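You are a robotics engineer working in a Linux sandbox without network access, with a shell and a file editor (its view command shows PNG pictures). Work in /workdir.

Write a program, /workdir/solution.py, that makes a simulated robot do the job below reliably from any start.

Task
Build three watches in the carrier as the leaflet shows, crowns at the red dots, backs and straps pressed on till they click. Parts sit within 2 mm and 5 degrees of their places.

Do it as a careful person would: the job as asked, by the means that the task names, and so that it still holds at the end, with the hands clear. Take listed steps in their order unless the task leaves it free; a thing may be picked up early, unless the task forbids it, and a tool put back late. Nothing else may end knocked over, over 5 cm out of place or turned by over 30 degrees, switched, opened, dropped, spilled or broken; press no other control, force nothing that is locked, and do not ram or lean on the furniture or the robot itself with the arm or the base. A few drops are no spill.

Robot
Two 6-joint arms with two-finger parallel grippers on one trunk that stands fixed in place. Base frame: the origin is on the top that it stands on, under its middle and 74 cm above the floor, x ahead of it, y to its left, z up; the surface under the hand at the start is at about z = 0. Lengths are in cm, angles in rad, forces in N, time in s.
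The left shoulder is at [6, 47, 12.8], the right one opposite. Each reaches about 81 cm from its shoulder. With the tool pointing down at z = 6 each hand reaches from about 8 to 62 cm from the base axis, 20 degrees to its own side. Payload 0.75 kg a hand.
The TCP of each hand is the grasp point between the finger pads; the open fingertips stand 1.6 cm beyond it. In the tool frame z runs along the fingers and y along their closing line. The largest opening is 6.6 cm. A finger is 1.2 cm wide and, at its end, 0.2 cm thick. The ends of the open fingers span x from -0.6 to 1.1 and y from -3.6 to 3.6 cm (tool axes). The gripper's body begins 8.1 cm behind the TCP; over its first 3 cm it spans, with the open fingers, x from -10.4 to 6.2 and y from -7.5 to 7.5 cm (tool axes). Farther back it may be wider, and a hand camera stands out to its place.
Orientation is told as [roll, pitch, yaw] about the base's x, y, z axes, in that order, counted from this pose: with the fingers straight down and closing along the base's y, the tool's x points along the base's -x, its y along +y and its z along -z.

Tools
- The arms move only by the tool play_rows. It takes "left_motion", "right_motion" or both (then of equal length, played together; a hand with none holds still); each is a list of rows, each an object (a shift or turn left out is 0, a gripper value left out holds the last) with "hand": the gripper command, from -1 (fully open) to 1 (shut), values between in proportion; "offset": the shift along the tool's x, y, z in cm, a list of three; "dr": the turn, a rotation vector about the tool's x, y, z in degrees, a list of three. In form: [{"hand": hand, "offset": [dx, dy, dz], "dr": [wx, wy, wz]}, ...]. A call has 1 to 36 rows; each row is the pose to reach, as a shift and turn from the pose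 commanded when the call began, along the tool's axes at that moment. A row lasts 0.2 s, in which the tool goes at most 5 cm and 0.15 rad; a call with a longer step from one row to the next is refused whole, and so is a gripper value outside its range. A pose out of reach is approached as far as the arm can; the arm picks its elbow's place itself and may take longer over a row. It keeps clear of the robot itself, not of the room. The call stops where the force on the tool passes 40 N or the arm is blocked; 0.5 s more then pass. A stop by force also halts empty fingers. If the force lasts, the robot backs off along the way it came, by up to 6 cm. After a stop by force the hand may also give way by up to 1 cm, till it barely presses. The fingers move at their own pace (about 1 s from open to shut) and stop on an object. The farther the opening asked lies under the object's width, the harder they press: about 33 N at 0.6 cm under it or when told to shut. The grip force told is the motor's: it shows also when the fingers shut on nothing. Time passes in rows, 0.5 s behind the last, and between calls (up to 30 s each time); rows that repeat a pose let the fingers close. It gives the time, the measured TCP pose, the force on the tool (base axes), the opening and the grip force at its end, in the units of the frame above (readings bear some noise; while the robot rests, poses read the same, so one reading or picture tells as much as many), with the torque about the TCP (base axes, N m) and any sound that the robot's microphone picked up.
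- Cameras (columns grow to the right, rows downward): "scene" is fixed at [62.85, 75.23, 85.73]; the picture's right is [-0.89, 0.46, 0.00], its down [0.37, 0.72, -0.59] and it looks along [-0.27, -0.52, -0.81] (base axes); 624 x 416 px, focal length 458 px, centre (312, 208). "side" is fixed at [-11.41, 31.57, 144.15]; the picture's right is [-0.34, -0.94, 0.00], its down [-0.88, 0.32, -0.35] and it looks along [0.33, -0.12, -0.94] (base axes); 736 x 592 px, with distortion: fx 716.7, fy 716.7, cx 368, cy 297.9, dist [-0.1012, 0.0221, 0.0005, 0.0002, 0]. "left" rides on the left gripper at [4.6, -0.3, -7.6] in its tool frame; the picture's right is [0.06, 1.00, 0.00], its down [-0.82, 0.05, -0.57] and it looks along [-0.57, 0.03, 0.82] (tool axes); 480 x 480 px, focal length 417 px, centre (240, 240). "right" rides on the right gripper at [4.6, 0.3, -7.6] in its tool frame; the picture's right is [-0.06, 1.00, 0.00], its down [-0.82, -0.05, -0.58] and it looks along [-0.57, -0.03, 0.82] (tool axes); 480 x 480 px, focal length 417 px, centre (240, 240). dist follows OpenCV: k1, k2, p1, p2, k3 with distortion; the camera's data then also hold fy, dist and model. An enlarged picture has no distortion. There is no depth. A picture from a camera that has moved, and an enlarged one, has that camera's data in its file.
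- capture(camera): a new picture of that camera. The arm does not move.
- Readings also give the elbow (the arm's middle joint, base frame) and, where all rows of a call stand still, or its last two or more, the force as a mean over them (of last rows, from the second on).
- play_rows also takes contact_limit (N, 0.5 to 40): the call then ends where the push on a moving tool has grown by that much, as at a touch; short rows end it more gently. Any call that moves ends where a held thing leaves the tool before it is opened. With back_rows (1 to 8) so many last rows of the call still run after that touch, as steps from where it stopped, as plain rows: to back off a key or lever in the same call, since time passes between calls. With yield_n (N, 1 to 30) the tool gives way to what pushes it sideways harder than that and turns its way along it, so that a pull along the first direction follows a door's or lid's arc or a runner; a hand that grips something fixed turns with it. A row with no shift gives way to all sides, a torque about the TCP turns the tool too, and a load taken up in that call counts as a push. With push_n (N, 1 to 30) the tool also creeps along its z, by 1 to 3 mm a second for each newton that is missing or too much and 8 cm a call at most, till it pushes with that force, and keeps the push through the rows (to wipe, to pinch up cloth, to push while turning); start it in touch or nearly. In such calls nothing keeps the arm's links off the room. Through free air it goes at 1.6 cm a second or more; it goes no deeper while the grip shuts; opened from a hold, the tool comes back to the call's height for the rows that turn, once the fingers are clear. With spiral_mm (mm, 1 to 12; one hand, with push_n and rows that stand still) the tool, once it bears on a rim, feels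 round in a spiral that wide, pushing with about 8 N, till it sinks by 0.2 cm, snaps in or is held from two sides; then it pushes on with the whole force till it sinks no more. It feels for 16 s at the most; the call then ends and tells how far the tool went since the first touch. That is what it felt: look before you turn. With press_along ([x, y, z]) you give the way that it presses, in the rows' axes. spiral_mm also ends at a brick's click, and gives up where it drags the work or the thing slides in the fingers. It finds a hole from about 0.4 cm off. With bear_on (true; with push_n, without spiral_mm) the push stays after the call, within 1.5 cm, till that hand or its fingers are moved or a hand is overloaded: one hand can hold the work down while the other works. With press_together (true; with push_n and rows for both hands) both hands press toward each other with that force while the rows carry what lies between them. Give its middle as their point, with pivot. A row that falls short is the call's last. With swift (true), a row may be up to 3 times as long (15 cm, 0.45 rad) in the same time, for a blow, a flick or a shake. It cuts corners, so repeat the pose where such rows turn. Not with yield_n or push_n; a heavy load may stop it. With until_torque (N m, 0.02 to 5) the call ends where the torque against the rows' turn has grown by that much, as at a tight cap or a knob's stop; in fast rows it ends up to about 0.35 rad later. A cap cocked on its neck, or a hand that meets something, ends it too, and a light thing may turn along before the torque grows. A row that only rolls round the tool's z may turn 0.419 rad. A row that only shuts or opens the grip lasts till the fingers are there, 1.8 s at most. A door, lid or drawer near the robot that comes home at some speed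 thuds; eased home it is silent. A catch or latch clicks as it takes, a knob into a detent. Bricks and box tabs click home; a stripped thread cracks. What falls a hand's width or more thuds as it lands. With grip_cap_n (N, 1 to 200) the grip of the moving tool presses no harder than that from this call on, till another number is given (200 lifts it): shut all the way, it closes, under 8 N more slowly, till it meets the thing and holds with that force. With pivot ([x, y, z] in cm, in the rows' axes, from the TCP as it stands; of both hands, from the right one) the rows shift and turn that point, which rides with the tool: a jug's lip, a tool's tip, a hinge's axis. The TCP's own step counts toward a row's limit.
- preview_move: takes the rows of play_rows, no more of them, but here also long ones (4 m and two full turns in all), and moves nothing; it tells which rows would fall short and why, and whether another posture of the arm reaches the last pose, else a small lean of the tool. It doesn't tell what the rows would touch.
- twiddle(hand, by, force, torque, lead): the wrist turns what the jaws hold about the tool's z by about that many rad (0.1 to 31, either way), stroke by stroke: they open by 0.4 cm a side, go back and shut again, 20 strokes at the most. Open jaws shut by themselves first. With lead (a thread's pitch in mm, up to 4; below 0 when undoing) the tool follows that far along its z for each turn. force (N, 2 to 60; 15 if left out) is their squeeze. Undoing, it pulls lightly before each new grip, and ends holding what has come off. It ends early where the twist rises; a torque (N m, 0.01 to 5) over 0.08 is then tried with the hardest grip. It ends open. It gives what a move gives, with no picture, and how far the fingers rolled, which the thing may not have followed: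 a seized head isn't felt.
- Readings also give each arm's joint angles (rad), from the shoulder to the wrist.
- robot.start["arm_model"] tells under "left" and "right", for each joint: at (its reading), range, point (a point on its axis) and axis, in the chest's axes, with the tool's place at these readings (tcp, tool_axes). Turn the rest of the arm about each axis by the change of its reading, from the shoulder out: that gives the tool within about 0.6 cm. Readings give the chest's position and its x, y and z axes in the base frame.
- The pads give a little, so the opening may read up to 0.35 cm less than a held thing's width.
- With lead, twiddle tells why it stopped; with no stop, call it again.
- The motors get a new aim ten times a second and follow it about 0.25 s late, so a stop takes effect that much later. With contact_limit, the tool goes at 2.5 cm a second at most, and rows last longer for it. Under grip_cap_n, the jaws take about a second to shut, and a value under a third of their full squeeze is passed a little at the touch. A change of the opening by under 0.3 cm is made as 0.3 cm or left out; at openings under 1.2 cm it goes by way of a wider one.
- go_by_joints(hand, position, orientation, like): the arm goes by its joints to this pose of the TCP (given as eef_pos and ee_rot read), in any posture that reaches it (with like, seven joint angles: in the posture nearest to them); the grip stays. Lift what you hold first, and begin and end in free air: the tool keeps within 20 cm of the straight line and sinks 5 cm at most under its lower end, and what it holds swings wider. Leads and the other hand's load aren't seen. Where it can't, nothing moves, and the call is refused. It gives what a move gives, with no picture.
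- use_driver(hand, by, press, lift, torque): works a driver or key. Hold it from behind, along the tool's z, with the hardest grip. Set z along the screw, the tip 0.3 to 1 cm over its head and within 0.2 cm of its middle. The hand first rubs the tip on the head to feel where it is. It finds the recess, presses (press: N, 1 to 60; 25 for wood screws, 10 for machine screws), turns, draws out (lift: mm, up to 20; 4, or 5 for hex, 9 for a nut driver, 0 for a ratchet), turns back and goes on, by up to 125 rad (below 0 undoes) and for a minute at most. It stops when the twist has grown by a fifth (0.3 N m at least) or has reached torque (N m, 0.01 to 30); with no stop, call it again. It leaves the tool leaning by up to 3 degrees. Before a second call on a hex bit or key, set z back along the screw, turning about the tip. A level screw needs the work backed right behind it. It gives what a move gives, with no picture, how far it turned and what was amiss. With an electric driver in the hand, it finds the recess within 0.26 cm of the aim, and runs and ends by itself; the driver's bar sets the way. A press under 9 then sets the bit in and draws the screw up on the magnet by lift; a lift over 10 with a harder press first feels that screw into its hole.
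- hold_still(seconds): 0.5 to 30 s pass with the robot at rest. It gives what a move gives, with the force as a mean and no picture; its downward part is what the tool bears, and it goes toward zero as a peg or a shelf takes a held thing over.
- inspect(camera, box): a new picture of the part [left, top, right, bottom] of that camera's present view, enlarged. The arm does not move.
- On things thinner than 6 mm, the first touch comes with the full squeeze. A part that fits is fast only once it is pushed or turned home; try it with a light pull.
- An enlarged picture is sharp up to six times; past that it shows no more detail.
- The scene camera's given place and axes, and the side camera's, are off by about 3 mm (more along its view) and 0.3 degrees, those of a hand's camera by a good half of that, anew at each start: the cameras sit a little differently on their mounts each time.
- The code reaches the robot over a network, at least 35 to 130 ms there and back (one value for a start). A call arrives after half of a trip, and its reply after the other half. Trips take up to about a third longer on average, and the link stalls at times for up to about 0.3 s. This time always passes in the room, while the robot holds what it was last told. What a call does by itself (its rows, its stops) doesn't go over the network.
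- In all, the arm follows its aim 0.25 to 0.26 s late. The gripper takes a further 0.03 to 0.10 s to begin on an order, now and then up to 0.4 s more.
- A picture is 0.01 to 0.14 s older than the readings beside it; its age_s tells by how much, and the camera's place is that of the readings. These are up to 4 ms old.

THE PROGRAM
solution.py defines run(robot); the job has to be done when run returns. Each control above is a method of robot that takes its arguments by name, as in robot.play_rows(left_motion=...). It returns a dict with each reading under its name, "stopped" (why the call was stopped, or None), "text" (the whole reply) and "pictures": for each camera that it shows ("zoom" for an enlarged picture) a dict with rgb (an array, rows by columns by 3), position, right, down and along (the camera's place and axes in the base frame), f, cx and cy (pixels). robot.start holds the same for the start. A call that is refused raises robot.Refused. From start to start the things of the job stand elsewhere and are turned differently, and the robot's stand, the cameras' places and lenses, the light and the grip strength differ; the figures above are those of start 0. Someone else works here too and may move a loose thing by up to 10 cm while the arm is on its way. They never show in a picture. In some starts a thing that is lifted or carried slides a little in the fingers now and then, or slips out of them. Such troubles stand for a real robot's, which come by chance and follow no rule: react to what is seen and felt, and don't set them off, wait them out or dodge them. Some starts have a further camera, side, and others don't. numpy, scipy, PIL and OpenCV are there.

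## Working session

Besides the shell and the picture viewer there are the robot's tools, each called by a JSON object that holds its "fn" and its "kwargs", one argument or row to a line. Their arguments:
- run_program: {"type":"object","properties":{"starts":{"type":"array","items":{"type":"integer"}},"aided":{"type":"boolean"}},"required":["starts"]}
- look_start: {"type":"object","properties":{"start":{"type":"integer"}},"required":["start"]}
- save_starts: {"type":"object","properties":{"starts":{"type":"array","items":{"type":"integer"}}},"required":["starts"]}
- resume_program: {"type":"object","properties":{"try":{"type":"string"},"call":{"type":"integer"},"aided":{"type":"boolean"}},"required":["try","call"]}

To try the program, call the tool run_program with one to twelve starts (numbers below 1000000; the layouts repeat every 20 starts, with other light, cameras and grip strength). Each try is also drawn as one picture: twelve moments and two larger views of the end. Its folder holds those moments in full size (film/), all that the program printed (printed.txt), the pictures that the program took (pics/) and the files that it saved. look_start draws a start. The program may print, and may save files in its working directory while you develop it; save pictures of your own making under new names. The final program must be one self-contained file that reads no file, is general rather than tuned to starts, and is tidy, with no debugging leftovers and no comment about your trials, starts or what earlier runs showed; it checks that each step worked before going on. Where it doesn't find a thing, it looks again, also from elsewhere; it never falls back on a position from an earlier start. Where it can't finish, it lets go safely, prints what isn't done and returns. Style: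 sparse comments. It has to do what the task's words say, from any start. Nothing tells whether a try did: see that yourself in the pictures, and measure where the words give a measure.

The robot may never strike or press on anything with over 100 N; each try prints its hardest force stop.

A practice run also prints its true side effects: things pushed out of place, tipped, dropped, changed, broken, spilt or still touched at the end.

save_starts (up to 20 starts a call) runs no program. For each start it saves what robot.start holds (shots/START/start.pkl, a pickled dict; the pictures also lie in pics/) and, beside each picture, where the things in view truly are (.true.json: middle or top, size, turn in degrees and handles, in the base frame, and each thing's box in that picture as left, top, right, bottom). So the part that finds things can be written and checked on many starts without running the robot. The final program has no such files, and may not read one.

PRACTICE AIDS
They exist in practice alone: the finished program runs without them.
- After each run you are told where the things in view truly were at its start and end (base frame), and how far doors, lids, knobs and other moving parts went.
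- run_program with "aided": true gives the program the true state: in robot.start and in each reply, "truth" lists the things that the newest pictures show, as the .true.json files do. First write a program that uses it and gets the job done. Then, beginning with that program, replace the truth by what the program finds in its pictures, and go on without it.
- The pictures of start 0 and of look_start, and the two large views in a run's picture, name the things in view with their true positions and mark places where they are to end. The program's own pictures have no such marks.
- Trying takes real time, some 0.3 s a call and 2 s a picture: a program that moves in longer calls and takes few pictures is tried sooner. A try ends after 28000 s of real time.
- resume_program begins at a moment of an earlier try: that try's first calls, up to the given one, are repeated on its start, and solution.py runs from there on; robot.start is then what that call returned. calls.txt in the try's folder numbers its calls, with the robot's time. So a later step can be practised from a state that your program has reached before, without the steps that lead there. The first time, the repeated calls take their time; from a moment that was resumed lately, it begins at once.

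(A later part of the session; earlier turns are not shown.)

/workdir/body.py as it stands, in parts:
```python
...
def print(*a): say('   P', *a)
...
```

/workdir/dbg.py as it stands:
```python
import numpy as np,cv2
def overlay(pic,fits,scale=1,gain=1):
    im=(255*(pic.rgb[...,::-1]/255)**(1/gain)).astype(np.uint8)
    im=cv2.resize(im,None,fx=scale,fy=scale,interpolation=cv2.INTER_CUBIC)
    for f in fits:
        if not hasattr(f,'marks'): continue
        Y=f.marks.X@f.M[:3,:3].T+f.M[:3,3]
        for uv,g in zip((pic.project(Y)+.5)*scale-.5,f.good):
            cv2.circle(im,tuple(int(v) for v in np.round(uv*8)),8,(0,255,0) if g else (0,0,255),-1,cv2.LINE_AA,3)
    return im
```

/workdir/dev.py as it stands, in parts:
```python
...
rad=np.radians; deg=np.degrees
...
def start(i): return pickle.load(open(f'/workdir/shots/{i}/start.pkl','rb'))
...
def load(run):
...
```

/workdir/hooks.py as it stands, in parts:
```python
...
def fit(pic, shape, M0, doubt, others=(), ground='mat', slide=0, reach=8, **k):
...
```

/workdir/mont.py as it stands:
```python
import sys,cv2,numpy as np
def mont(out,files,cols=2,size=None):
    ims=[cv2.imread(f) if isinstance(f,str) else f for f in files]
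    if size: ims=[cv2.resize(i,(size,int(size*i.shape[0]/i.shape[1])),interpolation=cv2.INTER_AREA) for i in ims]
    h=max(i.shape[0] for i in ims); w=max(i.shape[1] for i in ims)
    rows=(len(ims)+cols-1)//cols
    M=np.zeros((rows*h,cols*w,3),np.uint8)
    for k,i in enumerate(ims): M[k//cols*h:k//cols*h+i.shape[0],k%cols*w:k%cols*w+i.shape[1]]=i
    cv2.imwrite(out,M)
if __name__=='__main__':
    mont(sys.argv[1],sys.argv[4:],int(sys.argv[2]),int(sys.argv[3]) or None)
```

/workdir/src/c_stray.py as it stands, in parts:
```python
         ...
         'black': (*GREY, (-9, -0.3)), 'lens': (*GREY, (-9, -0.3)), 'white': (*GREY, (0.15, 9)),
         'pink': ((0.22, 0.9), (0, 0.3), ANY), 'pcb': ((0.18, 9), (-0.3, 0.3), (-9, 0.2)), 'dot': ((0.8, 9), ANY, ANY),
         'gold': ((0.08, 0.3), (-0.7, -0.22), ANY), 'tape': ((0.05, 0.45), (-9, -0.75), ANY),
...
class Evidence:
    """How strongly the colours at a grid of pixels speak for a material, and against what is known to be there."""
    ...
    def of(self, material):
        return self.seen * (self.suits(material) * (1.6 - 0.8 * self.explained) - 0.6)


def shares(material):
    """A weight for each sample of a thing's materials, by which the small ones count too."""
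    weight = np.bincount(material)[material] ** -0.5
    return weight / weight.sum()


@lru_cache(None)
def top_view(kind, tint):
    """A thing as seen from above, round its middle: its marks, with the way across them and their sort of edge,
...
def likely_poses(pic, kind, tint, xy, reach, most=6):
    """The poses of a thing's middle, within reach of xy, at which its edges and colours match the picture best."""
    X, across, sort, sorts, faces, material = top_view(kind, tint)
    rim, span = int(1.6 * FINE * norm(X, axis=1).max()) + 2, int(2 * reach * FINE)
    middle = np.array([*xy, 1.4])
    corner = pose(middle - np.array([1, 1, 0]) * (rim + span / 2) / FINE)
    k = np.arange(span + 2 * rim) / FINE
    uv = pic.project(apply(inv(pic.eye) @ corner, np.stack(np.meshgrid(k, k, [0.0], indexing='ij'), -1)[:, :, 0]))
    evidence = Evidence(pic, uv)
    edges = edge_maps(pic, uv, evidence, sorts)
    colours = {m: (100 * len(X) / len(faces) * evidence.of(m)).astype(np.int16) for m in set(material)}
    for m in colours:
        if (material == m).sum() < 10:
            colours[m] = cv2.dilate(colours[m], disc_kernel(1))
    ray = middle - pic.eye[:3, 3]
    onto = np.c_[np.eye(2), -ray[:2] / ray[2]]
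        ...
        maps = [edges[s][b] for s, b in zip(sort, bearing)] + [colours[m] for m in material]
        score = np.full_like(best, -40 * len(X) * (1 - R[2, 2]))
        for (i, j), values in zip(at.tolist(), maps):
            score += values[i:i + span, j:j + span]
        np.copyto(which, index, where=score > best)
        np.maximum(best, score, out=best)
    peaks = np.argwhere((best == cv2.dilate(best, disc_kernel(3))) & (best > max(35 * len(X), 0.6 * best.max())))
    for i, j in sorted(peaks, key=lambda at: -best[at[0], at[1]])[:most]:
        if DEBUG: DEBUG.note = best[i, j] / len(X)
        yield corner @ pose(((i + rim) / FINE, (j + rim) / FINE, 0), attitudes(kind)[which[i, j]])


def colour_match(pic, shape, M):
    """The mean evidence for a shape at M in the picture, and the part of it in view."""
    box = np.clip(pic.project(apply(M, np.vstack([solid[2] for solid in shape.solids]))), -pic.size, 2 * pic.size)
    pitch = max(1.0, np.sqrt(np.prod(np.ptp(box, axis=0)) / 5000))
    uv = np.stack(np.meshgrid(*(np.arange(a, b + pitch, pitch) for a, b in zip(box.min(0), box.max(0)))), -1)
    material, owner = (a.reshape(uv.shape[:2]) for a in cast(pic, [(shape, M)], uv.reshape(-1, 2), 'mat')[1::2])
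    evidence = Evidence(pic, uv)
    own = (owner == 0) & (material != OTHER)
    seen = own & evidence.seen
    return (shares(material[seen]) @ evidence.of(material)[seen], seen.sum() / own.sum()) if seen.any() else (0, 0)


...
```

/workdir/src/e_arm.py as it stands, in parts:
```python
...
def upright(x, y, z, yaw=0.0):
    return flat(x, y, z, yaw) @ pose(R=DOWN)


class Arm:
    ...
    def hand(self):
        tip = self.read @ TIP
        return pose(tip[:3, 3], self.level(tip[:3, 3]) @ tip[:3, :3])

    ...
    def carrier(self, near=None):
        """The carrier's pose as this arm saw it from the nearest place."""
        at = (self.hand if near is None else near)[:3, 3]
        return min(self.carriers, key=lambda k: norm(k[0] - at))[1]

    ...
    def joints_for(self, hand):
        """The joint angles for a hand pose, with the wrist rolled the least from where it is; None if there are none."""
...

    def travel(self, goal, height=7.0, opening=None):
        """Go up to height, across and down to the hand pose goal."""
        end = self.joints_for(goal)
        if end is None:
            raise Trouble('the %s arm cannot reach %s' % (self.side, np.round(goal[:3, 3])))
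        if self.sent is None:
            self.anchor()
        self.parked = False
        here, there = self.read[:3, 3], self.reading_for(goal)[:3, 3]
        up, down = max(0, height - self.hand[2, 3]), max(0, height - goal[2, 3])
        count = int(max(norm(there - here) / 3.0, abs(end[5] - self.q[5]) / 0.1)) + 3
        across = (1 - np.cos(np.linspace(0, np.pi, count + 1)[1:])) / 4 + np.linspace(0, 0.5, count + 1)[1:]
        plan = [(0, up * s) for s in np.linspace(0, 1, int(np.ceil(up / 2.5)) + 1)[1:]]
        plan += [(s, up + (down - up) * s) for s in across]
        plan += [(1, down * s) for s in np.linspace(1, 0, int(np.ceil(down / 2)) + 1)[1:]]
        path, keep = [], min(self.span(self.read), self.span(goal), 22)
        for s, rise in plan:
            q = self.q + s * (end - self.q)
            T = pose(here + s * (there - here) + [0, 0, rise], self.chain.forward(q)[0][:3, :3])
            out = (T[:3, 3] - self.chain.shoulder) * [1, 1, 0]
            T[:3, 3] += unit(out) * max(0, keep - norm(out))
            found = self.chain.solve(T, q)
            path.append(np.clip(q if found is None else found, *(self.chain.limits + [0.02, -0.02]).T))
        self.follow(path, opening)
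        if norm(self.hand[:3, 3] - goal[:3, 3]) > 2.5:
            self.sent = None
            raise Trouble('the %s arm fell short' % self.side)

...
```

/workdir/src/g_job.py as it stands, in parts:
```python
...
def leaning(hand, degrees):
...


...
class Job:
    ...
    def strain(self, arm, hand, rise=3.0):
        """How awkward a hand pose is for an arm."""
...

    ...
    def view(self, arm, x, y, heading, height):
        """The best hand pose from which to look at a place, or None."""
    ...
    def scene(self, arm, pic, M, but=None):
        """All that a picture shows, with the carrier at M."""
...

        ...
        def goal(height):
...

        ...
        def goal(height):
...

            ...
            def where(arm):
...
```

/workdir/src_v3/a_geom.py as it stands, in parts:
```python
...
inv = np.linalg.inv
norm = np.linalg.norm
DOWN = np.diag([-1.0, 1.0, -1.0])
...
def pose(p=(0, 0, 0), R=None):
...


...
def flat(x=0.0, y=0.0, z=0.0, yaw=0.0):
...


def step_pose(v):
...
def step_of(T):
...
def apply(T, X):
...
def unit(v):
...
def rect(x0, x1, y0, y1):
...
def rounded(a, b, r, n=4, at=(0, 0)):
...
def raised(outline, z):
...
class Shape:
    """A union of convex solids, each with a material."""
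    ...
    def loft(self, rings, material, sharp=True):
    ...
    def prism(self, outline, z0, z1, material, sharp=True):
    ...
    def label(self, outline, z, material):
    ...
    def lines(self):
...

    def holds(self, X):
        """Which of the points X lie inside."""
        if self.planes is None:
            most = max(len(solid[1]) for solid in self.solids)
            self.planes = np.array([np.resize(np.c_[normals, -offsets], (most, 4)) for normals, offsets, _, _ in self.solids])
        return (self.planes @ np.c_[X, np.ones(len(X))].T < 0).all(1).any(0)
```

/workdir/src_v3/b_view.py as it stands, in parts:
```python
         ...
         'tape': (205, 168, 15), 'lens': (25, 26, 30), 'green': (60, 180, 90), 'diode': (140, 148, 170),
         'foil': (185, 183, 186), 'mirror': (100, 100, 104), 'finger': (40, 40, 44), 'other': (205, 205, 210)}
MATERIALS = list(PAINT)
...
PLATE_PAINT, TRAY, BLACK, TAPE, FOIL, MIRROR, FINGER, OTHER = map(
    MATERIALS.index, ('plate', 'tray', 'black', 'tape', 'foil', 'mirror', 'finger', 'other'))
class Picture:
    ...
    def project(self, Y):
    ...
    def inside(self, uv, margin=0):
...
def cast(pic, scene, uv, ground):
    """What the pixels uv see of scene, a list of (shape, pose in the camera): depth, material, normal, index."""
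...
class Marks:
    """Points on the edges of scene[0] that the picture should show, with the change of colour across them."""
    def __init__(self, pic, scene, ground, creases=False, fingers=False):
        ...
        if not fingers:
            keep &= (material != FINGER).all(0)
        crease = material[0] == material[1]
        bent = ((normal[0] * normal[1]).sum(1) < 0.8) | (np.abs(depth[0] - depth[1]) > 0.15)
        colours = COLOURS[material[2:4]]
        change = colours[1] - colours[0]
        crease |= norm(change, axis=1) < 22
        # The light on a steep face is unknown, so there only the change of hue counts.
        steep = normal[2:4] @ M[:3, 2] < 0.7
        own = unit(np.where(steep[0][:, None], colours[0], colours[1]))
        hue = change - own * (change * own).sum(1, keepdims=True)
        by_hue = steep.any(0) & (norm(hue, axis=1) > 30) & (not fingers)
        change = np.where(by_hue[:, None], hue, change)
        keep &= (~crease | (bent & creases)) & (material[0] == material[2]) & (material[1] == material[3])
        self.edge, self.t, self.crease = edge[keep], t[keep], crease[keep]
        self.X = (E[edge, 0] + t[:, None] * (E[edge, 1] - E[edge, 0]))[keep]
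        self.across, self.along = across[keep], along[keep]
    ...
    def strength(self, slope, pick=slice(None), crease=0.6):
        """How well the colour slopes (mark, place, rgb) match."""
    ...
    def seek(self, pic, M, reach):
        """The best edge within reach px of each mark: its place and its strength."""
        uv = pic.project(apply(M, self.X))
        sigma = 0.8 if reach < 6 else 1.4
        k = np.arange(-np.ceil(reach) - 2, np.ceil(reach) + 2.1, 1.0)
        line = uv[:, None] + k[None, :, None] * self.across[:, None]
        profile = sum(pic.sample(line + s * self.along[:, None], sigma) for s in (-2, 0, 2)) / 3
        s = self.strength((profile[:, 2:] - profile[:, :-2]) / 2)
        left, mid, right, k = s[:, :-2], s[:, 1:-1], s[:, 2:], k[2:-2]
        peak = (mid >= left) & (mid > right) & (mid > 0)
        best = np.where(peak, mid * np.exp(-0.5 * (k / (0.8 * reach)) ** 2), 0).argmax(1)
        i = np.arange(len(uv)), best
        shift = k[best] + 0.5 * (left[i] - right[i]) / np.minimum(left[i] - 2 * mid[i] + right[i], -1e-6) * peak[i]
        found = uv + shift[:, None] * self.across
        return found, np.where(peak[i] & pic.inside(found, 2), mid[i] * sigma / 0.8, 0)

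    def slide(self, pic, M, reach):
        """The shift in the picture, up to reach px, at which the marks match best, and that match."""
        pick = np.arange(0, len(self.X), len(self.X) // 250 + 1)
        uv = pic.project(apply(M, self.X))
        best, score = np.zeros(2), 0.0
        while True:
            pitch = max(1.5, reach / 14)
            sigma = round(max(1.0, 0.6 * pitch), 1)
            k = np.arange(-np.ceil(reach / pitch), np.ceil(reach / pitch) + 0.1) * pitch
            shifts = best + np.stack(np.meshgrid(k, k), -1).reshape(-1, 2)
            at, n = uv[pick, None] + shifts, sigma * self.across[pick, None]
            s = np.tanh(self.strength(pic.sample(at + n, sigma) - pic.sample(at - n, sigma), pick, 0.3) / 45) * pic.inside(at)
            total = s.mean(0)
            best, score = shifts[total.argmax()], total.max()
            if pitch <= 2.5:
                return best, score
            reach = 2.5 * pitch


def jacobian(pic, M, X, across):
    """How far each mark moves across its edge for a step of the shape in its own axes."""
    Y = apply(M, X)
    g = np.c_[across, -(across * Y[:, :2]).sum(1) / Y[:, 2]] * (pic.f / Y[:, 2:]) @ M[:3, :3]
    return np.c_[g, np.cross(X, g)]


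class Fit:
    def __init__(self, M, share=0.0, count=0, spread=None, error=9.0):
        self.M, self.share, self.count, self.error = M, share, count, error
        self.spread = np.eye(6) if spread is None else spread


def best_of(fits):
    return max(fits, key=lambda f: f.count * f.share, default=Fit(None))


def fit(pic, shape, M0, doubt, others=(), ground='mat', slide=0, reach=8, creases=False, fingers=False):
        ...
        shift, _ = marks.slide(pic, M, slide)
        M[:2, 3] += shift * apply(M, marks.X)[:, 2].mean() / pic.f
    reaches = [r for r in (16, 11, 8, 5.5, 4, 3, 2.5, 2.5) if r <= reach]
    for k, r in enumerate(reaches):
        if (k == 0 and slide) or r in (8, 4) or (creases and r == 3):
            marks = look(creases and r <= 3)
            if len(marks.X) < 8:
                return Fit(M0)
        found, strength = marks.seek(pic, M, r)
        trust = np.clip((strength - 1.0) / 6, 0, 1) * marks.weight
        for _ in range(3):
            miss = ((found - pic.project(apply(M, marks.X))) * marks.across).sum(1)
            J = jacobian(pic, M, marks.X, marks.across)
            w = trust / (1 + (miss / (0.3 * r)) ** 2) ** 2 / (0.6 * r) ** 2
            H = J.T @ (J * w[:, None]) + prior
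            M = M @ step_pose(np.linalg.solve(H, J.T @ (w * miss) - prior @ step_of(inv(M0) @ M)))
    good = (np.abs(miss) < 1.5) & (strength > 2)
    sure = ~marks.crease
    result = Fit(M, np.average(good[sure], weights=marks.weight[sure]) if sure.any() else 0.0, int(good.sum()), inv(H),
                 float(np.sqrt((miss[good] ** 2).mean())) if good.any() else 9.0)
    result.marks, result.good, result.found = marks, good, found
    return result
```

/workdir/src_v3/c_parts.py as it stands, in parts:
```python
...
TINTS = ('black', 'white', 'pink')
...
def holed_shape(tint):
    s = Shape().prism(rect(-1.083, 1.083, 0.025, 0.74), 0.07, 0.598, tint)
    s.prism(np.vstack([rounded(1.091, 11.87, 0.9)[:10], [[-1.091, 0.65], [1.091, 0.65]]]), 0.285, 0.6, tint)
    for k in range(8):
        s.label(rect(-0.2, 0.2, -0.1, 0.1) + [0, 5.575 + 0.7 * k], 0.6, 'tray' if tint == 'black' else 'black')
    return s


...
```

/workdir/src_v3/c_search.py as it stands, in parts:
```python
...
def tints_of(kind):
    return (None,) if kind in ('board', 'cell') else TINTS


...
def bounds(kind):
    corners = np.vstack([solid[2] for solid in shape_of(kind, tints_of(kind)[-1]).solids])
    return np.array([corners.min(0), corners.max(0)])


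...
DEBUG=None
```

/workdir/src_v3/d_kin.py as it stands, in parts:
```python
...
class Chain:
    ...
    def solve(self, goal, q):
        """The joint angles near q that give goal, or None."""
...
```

```bash
cd /workdir && cp -r src src_v4 && cat > t17.py <<'E'
from dev import *
import json
class Rb:
    Refused=Exception
    def __init__(s,i): s.start=start(i)
def carrier_of(i):
    for f in glob.glob(f'shots/{i}/pics/*.true.json')+glob.glob(f'shots/{i}/*.true.json'):
        d=json.load(open(f)); d=d['things'] if isinstance(d,dict) and 'things' in d else d
        for x in d:
            if 'carrier' in x['name']: return x
C=pickle.load(open('carriers.pkl','rb')); print(type(C), (list(C.items())[0] if isinstance(C,dict) else C[0]))
j=Job(Rb(0)); print(j.arms['left'].chain.limits.T)
E
python t17.py; grep -h -B3 'has slid' runs/04[24]*/log.txt | grep -v '!' | grep -E 'fit p.* (holed|buckle|back|case|board|cell) ' | cut -c16-110 | head -20
```

```text
<class 'dict'> (0, (np.float64(35.0), np.float64(10.0), np.float64(-90.0)))
[[-3.05433 -1.81514  0.03491 -3.05433 -1.8326  -3.05433]
 [ 3.05433  1.22173  3.10669  3.05433  2.19911  3.05433]]
  fit p557 holed share 0.92 n 54 err 0.37 moved [-0.01  0.01 -0.63] [3.2 0.2 0.3]
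  fit p557 holed share 0.15 n 33 err 0.66 moved [-0.   -0.43 -0.12] [-2.3 -0.4  0.2]
  fit p568 holed share 0.43 n 21 err 0.72 moved [-0.04 -0.12 -0.42] [ 1.9 -1.1 -1.1]
  fit p568 holed share 0.25 n 57 err 0.72 moved [0.04 0.16 0.51] [-3.  -2.5  1.2]
  fit p597 holed share 0.80 n 16 err 0.65 moved [ 0.    0.03 -0.74] [3.6 0.1 0. ]
  fit p597 holed share 0.20 n 47 err 0.66 moved [ 0.06 -0.29  0.64] [-3.  -3.3  1.6]
  fit p617 holed share 0.70 n 17 err 0.63 moved [-0.    0.01 -0.67] [ 2.4 -0.2 -0.2]
  fit p617 holed share 0.20 n 48 err 0.70 moved [ 0.02 -0.65 -0.38] [-0.4 -2.1  0.9]
  fit p320 holed share 0.45 n 16 err 0.55 moved [ 0.    0.08 -0.55] [ 2.2  0.  -0. ]
  fit p320 holed share 0.18 n 40 err 0.71 moved [-0.06 -0.49 -0.19] [-2.3  3.2 -1.9]
  fit p331 holed share 0.37 n 24 err 0.36 moved [0.08 0.19 0.41] [4.5 2.6 2.3]
  fit p331 holed share 0.15 n 33 err 0.65 moved [-0.05 -0.57 -0.2 ] [-2.   3.1 -1.7]
  fit p345 holed share 0.29 n 15 err 0.90 moved [0.01 0.04 0.47] [4.2 0.5 0.5]
  fit p345 holed share 0.12 n 31 err 0.62 moved [-0.02 -0.03 -0.32] [-2.4  2.2 -1. ]
  fit p357 holed share 0.40 n 21 err 0.79 moved [0.05 0.12 0.43] [4.8 1.8 1.6]
  fit p357 holed share 0.14 n 32 err 0.73 moved [-0.03 -0.62 -0.35] [-1.5  1.7 -0.9]
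 fit p393 cell share 0.82 n 130 err 0.59 moved [-0.   -0.01  0.02] [0.3 0.  0. ]
  fit p1013 holed share 0.37 n 48 err 0.43 moved [-0.01 -0.23  0.23] [ 4.9 -0.7 -0.3]
  fit p1013 holed share 0.24 n 53 err 0.42 moved [-0.07 -0.27  0.03] [-1.9  2.7 -1.7]
  fit p1025 holed share 0.82 n 10 err 0.59 moved [ 0.02 -0.01 -0.74] [2.8 0.4 0.4]
```

```bash
cd /workdir && cat > t17.py <<'E'
from dev import *
class Rb:
    Refused=Exception
    def __init__(s,i): s.start=start(i)
C=pickle.load(open('carriers.pkl','rb'))
for i in range(20):
    j=Job(Rb(i)); j.carrier=flat(C[i][0],C[i][1],1.4,rad(C[i][2])); row=[]
    for arm in j.arms.values():
        s=arm.side[0]+' '
        for name,y,h,lean in (('far',15.5,90,1),('near',-13.2,-90,1)):
            best=[]
            for x in (-4,4):
                # tool x toward the carrier's middle, camera side down
                c=[]
                for sg in (1,-1):
                    H=leaning(upright(x,y,0.8,rad(h)),40*sg)
                    if H[2,0]<0: c=H
                best.append(j.strain(arm,j.carrier@c,1.5)); assert c[1,0]*y<0
            s+='%s %s '%(name,np.round(best,1))
        for y in (-9.5,8.6):
            for h in (90,-90):
                best=[]
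                for x in (-4,4):
                    H=leaning(upright(x,y,-0.3,rad(h)),28); H=H if H[2,0]>0 else leaning(upright(x,y,-0.3,rad(h)),-28)
                    best.append(j.strain(arm,j.carrier@H))
                s+='%.1f '%min(best)
        row.append(s)
    print(i,np.round(C[i]),' | '.join(row))
print(leaning(upright(0,0,0),28)[:3,:3])
E
python t17.py
```

```text
0 [ 35.  10. -90.] l far [0 0] near [0 0] 0.0 0.0 4.0 0.0  | r far [inf inf] near [inf inf] inf 0.1 inf 8.1 
1 [ 34. -10. -90.] l far [inf inf] near [inf inf] inf 0.1 inf 7.3  | r far [0 0] near [0 0] 0.0 0.0 3.0 0.0 
2 [ 34.   0. -90.] l far [ 0. inf] near [0.  4.5] 0.0 0.0 inf 0.0  | r far [inf  0.] near [4.6 0. ] 0.0 0.0 inf 0.0 
3 [ 34.  -9. -90.] l far [inf inf] near [7.4 inf] inf 0.0 inf 4.5  | r far [0 0] near [0 0] 0.0 0.0 4.3 0.0 
4 [ 35.  -0. -90.] l far [ 0. inf] near [0.  6.7] 0.0 0.0 inf 0.0  | r far [inf  0.] near [4.2 0. ] 0.0 0.0 inf 0.0 
5 [ 30.   0. -90.] l far [0.  1.2] near [0.  0.5] 0.0 5.4 inf 0.0  | r far [1.2 0. ] near [0.5 0. ] 0.0 5.4 inf 0.0 
6 [ 34.   0. -90.] l far [0.  5.3] near [0.  3.6] 0.0 0.0 inf 0.0  | r far [inf  0.] near [5.9 0. ] 0.0 0.0 inf 0.0 
7 [ 25.  10. -90.] l far [0 0] near [0 0] 0.0 0.0 0.0 0.0  | r far [inf 1.2] near [inf 0.6] 0.9 5.4 inf 0.4 
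8 [ 36.  -5. -90.] l far [1.8 inf] near [0.7 inf] 1.2 0.0 inf 0.3  | r far [0.4 0. ] near [0.2 0. ] 0.0 0.0 inf 0.0 
9 [ 35.   0. -90.] l far [ 0. inf] near [0.  5.3] 0.0 0.0 inf 0.0  | r far [inf  0.] near [5.3 0. ] 0.0 0.0 inf 0.0 
10 [ 35.  -0. -90.] l far [ 0. inf] near [0.  6.7] 0.0 0.0 inf 0.0  | r far [inf  0.] near [4.2 0. ] 0.0 0.0 inf 0.0 
11 [ 25.   0. -90.] l far [0.  0.2] near [0.  0.2] 0.0 8.6 2.1 0.0  | r far [0.3 0. ] near [0.2 0. ] 0.0 8.6 2.2 0.0 
12 [ 30.   6. -90.] l far [0. 0.] near [0 0] 0.0 0.0 1.5 0.0  | r far [inf 0.2] near [inf 0.1] 0.2 1.0 inf 0.1 
13 [ 35. -10. -90.] l far [inf inf] near [inf inf] inf 0.0 inf 6.5  | r far [0 0] near [0 0] 0.0 0.0 4.5 0.0 
14 [ 26.   6. -90.] l far [0 0] near [0 0] 0.0 0.0 0.0 0.0  | r far [inf 0.1] near [inf  0.] 0.1 2.4 inf 0.0 
15 [ 35. -10. -90.] l far [inf inf] near [inf inf] inf 0.1 inf inf  | r far [0 0] near [0 0] 0.0 0.0 3.2 0.0 
16 [ 35.   0. -90.] l far [ 0. inf] near [0.  5.3] 0.0 0.0 inf 0.0  | r far [inf  0.] near [5.3 0. ] 0.0 0.0 inf 0.0 
17 [ 35.   0. -90.] l far [ 0. inf] near [0.  4.2] 0.0 0.0 inf 0.0  | r far [inf  0.] near [6.7 0. ] 0.0 0.0 inf 0.0 
18 [ 35.  -0. -90.] l far [ 0. inf] near [0.  6.6] 0.0 0.0 inf 0.0  | r far [inf  0.] near [4.2 0. ] 0.0 0.0 inf 0.0 
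19 [ 30.   0. -92.] l far [0. 2.] near [0.  0.9] 0.0 3.0 inf 0.0  | r far [2. 0.] near [1. 0.] 0.0 3.0 inf 0.0 
[[-0.88294759  0.          0.46947156]
 [ 0.          1.          0.        ]
 [-0.46947156  0.         -0.88294759]]
```

```bash
cd /workdir && cat > p1.py <<'E'
import re
def sub(f,a,b,n=1):
    s=open(f).read(); assert s.count(a)>=1,(f,a[:60]); assert n==0 or s.count(a)==n,(f,a[:60],s.count(a)); open(f,'w').write(s.replace(a,b))
def between(f,a,b,new):
    s=open(f).read(); i=s.index(a); j=s.index(b,i) if b else len(s); open(f,'w').write(s[:i]+new+s[j:])
E
cat > p2.py <<'E'
from p1 import *
A,B,C,S,Y,E,G=['src/%s.py'%n for n in ('a_geom','b_view','c_parts','c_search','c_stray','e_arm','g_job')]
sub(A,'''    def holds(self, X):''','''    def corners(self):
        return np.vstack([solid[2] for solid in self.solids])

    def overturned(self):
        s, E = Shape(), self.lines()
        T = pose((0, 0, self.corners()[:, 2].max()), DOWN)
        s.solids = [(normals @ DOWN, offsets - normals[:, 2] * T[2, 3], apply(T, corners), material)
                    for normals, offsets, corners, material in self.solids]
        s.edges = [np.concatenate([apply(T, E[:, :2]), E[:, 2:] @ DOWN], 1)]
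        return s

    def holds(self, X):''')
sub(B,"""'mirror': (100, 100, 104), 'finger': (40, 40, 44), 'other': (205, 205, 210)}""","""'mirror': (100, 100, 104), 'glass': (30, 30, 34), 'finger': (40, 40, 44),
         'other': (205, 205, 210)}""")
sub(B,"steep = normal[2:4] @ M[:3, 2] < 0.7","steep = normal[2:4] @ M[:3, 2] < 0.7")
between(B,'''        """The best edge within reach px of each mark''','        uv = pic','''        """Note the best edge within reach px of each mark: its place and its strength."""\n''')
between(B,'        found = uv + shift[:, None]','    def slide(','''        self.found = uv + shift[:, None] * self.across
        self.clarity = np.where(peak[i] & pic.inside(self.found, 2), mid[i] * sigma / 0.8, 0)

    def pull(self, pic, M, reach):
        """The normal equations for a step of the shape, in its own axes, toward the edges that were found."""
        Y = apply(M, self.X)
        self.miss = ((self.found - pic.project(Y)) * self.across).sum(1)
        g = np.c_[self.across, -(self.across * Y[:, :2]).sum(1) / Y[:, 2]] * (pic.f / Y[:, 2:]) @ M[:3, :3]
        J = np.c_[g, np.cross(self.X, g)]
        trust = np.clip((self.clarity - 1.0) / 6, 0, 1) * self.weight
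        w = trust / (1 + (self.miss / (0.3 * reach)) ** 2) ** 2 / (0.6 * reach) ** 2
        return J.T @ (J * w[:, None]), J.T @ (w * self.miss)

    def result(self, M):
        self.good = (np.abs(self.miss) < 1.5) & (self.clarity > 2)
        sure = ~self.crease
        f = Fit(M, np.average(self.good[sure], weights=self.weight[sure]) if sure.any() else 0.0, int(self.good.sum()))
        f.marks, f.good, f.error = self, self.good, float(np.sqrt((self.miss[self.good] ** 2).mean())) if self.good.any() else 9.0  # DEBUG
        return f

''')
between(B,'def jacobian(','def best_of','''class Fit:
    """A pose, with the share and the number of the marks that the picture bears out."""
    error = 9.0  # DEBUG

    def __init__(self, M, share=0.0, count=0):
        self.M, self.share, self.count = M, share, count


''')
between(B,'        found, strength = marks.seek',None,'''        marks.seek(pic, M, r)
        for _ in range(3):
            H, g = marks.pull(pic, M, r)
            M = M @ step_pose(np.linalg.solve(H + prior, g - prior @ step_of(inv(M0) @ M)))
    return marks.result(M)
''')
sub(C,'''    for k in range(8):
        s.label(rect(-0.2, 0.2, -0.1, 0.1) + [0, 5.575 + 0.7 * k], 0.6, 'tray' if tint == 'black' else 'black')
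    return s
''','''    return with_holes(s, tint, 0.6)


def with_holes(s, tint, z):
    for k in range(8):
        s.label(rect(-0.2, 0.2, -0.1, 0.1) + [0, 5.575 + 0.7 * k], z, 'tray' if tint == 'black' else 'black')
    return s
''')
between(C,'@lru_cache(None)\ndef shape_of',None,'''def underside_shape(kind, tint):
    s = shape_of(kind, tint).overturned()
    if kind == 'case':
        s.loft([raised(rounded(1.953, 2.302, 0.795), 0.81), raised(rounded(1.75, 2.1, 0.6), 1.05)], tint, False)
        s.label(rounded(1.66, 2.0, 0.5), 1.05, 'glass')
    elif kind == 'cell':
        s.label(rect(-1.045, 1.045, -1.251, 1.251), 0.375, 'white')
    elif kind == 'back':
        s.prism(rounded(1.6, 1.95, 0.48), 0.34, 0.6, tint)
    elif kind == 'holed':
        with_holes(s, tint, 0.318)
    return s


@lru_cache(None)
def shape_of(kind, tint=None):
    if kind.endswith(' under'):
        return underside_shape(kind.split()[0], tint)
    return {'carrier': carrier_shape, 'nest': nest_shape, 'case': case_shape, 'board': board_shape, 'cell': cell_shape,
            'back': back_shape, 'buckle': buckle_shape, 'holed': holed_shape}[kind](tint)
''')
sub(S,"if kind in ('board', 'cell') else TINTS","if kind.startswith(('board', 'cell')) else TINTS")
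sub(S,"corners = np.vstack([solid[2] for solid in shape_of(kind, tints_of(kind)[-1]).solids])","corners = shape_of(kind, tints_of(kind)[-1]).corners()")
sub(S,"np.vstack([solid[2] for solid in shape.solids])","shape.corners()")
sub(Y,"'pcb': ((0.18, 9), (-0.3, 0.3), (-9, 0.2))","'pcb': ((0.18, 9), (-0.3, 0.3), (-9, 0.45))")
between(Y,'def colour_match',None,'''def colour_match(pic, scene):
    """The mean evidence for scene[0] in the picture, and the part of it in view."""
    shape, M = scene[0]
    box = np.clip(pic.project(apply(M, shape.corners())), -pic.size, 2 * pic.size)
    pitch = max(1.0, np.sqrt(np.prod(np.ptp(box, axis=0)) / 5000))
    uv = np.stack(np.meshgrid(*(np.arange(a, b + pitch, pitch) for a, b in zip(box.min(0), box.max(0)))), -1)
    material, owner = (a.reshape(uv.shape[:2]) for a in cast(pic, scene[:1], uv.reshape(-1, 2), 'mat')[1::2])
    evidence = Evidence(pic, uv)
    own = (owner == 0) & (material != OTHER)
    seen = own & evidence.seen & (cast(pic, scene, uv.reshape(-1, 2), 'mat')[3] == 0).reshape(own.shape)
    return (shares(material[seen]) @ evidence.of(material)[seen], seen.sum() / own.sum()) if seen.any() else (0, 0)


def strays(pic, kind, tint, xy, reach):
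    """Where the picture may show a dropped thing, lying anyhow within reach of xy: (merit, pose), the best first."""
    shape, middle = shape_of(kind, tint), pose(bounds(kind).mean(0))
    found = []
    for at in likely_poses(pic, kind, tint, xy, reach):
        f = fit(pic, shape, inv(pic.eye) @ at @ inv(middle), [1, 1, 1, 0.2, 0.2, 0.2], pic.blocked, 'plate',
                0.3 * pic.f / norm((at - pic.eye)[:3, 3]), 5.5)
        match, shown = colour_match(pic, [(shape, f.M)])
        T = pic.eye @ f.M
        if shown > 0.6 and abs((T @ middle)[2, 3] - 1.5) < 3.5 and T[2, 2] > 0.5 and f.share > 0.35:
            found.append((f.share + match, T))
    return sorted(found, key=lambda pair: -pair[0])


def fit_pair(pics, kind, tint, T):
    """Fit a thing that lies about at T in two pictures at once: its merit and its pose."""
    shape, middle = shape_of(kind, tint), bounds(kind).mean(0)
    A, b = 0.001 * np.eye(3), 0.001 * apply(T, middle)
    for pic in pics:
        f = fit(pic, shape, inv(pic.eye) @ T, [0.3, 0.3, 0.3, 0.02, 0.02, 0.05], pic.blocked, 'plate', 14, 5.5)
        ray = unit(apply(pic.eye @ f.M, middle) - pic.eye[:3, 3])
        A, b = A + np.eye(3) - np.outer(ray, ray), b + (np.eye(3) - np.outer(ray, ray)) @ pic.eye[:3, 3]
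    T = first = pose(np.linalg.solve(A, b) - apply(T, middle)) @ T
    prior = np.diag(1 / np.array([1, 1, 1, 0.2, 0.2, 0.2]) ** 2)
    for reach in (8, 5.5, 4, 3, 2.5):
        scenes = [[(shape, inv(pic.eye) @ T)] + pic.known * (reach < 5) + pic.blocked for pic in pics]
        views = [(pic, Marks(pic, scene, 'plate')) for pic, scene in zip(pics, scenes)]
        if min(len(marks.X) for _, marks in views) < 8:
            return 0.0, T
        for pic, marks in views:
            marks.seek(pic, inv(pic.eye) @ T, reach)
        for _ in range(3):
            H, g = map(sum, zip(*(marks.pull(pic, inv(pic.eye) @ T, reach) for pic, marks in views)))
            T = T @ step_pose(np.linalg.solve(H + prior, g - prior @ step_of(inv(first) @ T)))
    match, shown = np.mean([colour_match(pic, scene) for pic, scene in zip(pics, scenes)], 0)
    if shown < 0.45 or T[2, 2] < 0.4 or abs(apply(T, middle)[2] - 1.6) < 0 or not -1 < apply(T, middle)[2] < 4.8:
        return 0.0, T
    return match + np.mean([marks.result(T).share for _, marks in views]), T
'''.replace(" or abs(apply(T, middle)[2] - 1.6) < 0",""))
sub(Y,"        if DEBUG: DEBUG.note = best[i, j] / len(X)\n","")
# travel
between(E,'    def travel(','        end = self.joints_for(goal)','''    def travel(self, goal, floor, opening=None):
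        """Go up, across and down to the hand pose goal; floor gives the least height over a place."""
''')
sub(E,"up, down = max(0, height - self.hand[2, 3]), max(0, height - goal[2, 3])","""start, shift = self.hand[:3, 3], goal[:3, 3] - self.hand[:3, 3]

        def lack(s):
            return max(0, floor(start[:2] + s * shift[:2]) - start[2] - s * shift[2])

        up, down = lack(0), lack(1)""")
sub(E,"plan += [(s, up + (down - up) * s) for s in across]","plan += [(s, lack(s)) for s in across]")
E
python p2.py; grep -n "spread\|\.error\|\.found" src/*.py | grep -v "^src/b_view" | cut -c1-120
```

```text
src/c_search.py:66:        spread = np.sqrt(np.maximum(variance, 0) + 60) / (cv2.filter2D(seen, -1, weight) ** 2 + 1e-3)
src/c_search.py:73:            scores.append(sum(cv2.filter2D(p, -1, wanted[..., c]) for c, p in enumerate(planes)) / sp
src/g_job.py:190:        pic.found, pic.arm = {}, arm
src/g_job.py:280:            spread = np.block([[R, np.cross(p, R.T).T], [np.zeros((3, 3)), R]])
src/g_job.py:281:            spread *= [0.1 * loose, 0.03, 0.1 * loose, 0.008 * loose, 0.02 * loose, 0.008]
src/g_job.py:282:            return self.locate(arm, pic, part, arm.mount @ grasp, spread @ spread.T, others, 'plate', s
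src/g_job.py:327:        if part.name not in pic.found:
src/g_job.py:329:            pic.found[part.name] = sorted(detect(pic, part.name, part.kind.ground, part.kind.z, heading
src/g_job.py:330:        return list(self.screen(pic, part, (T for tint, T, _ in pic.found[part.name] if tint == part.ti
```

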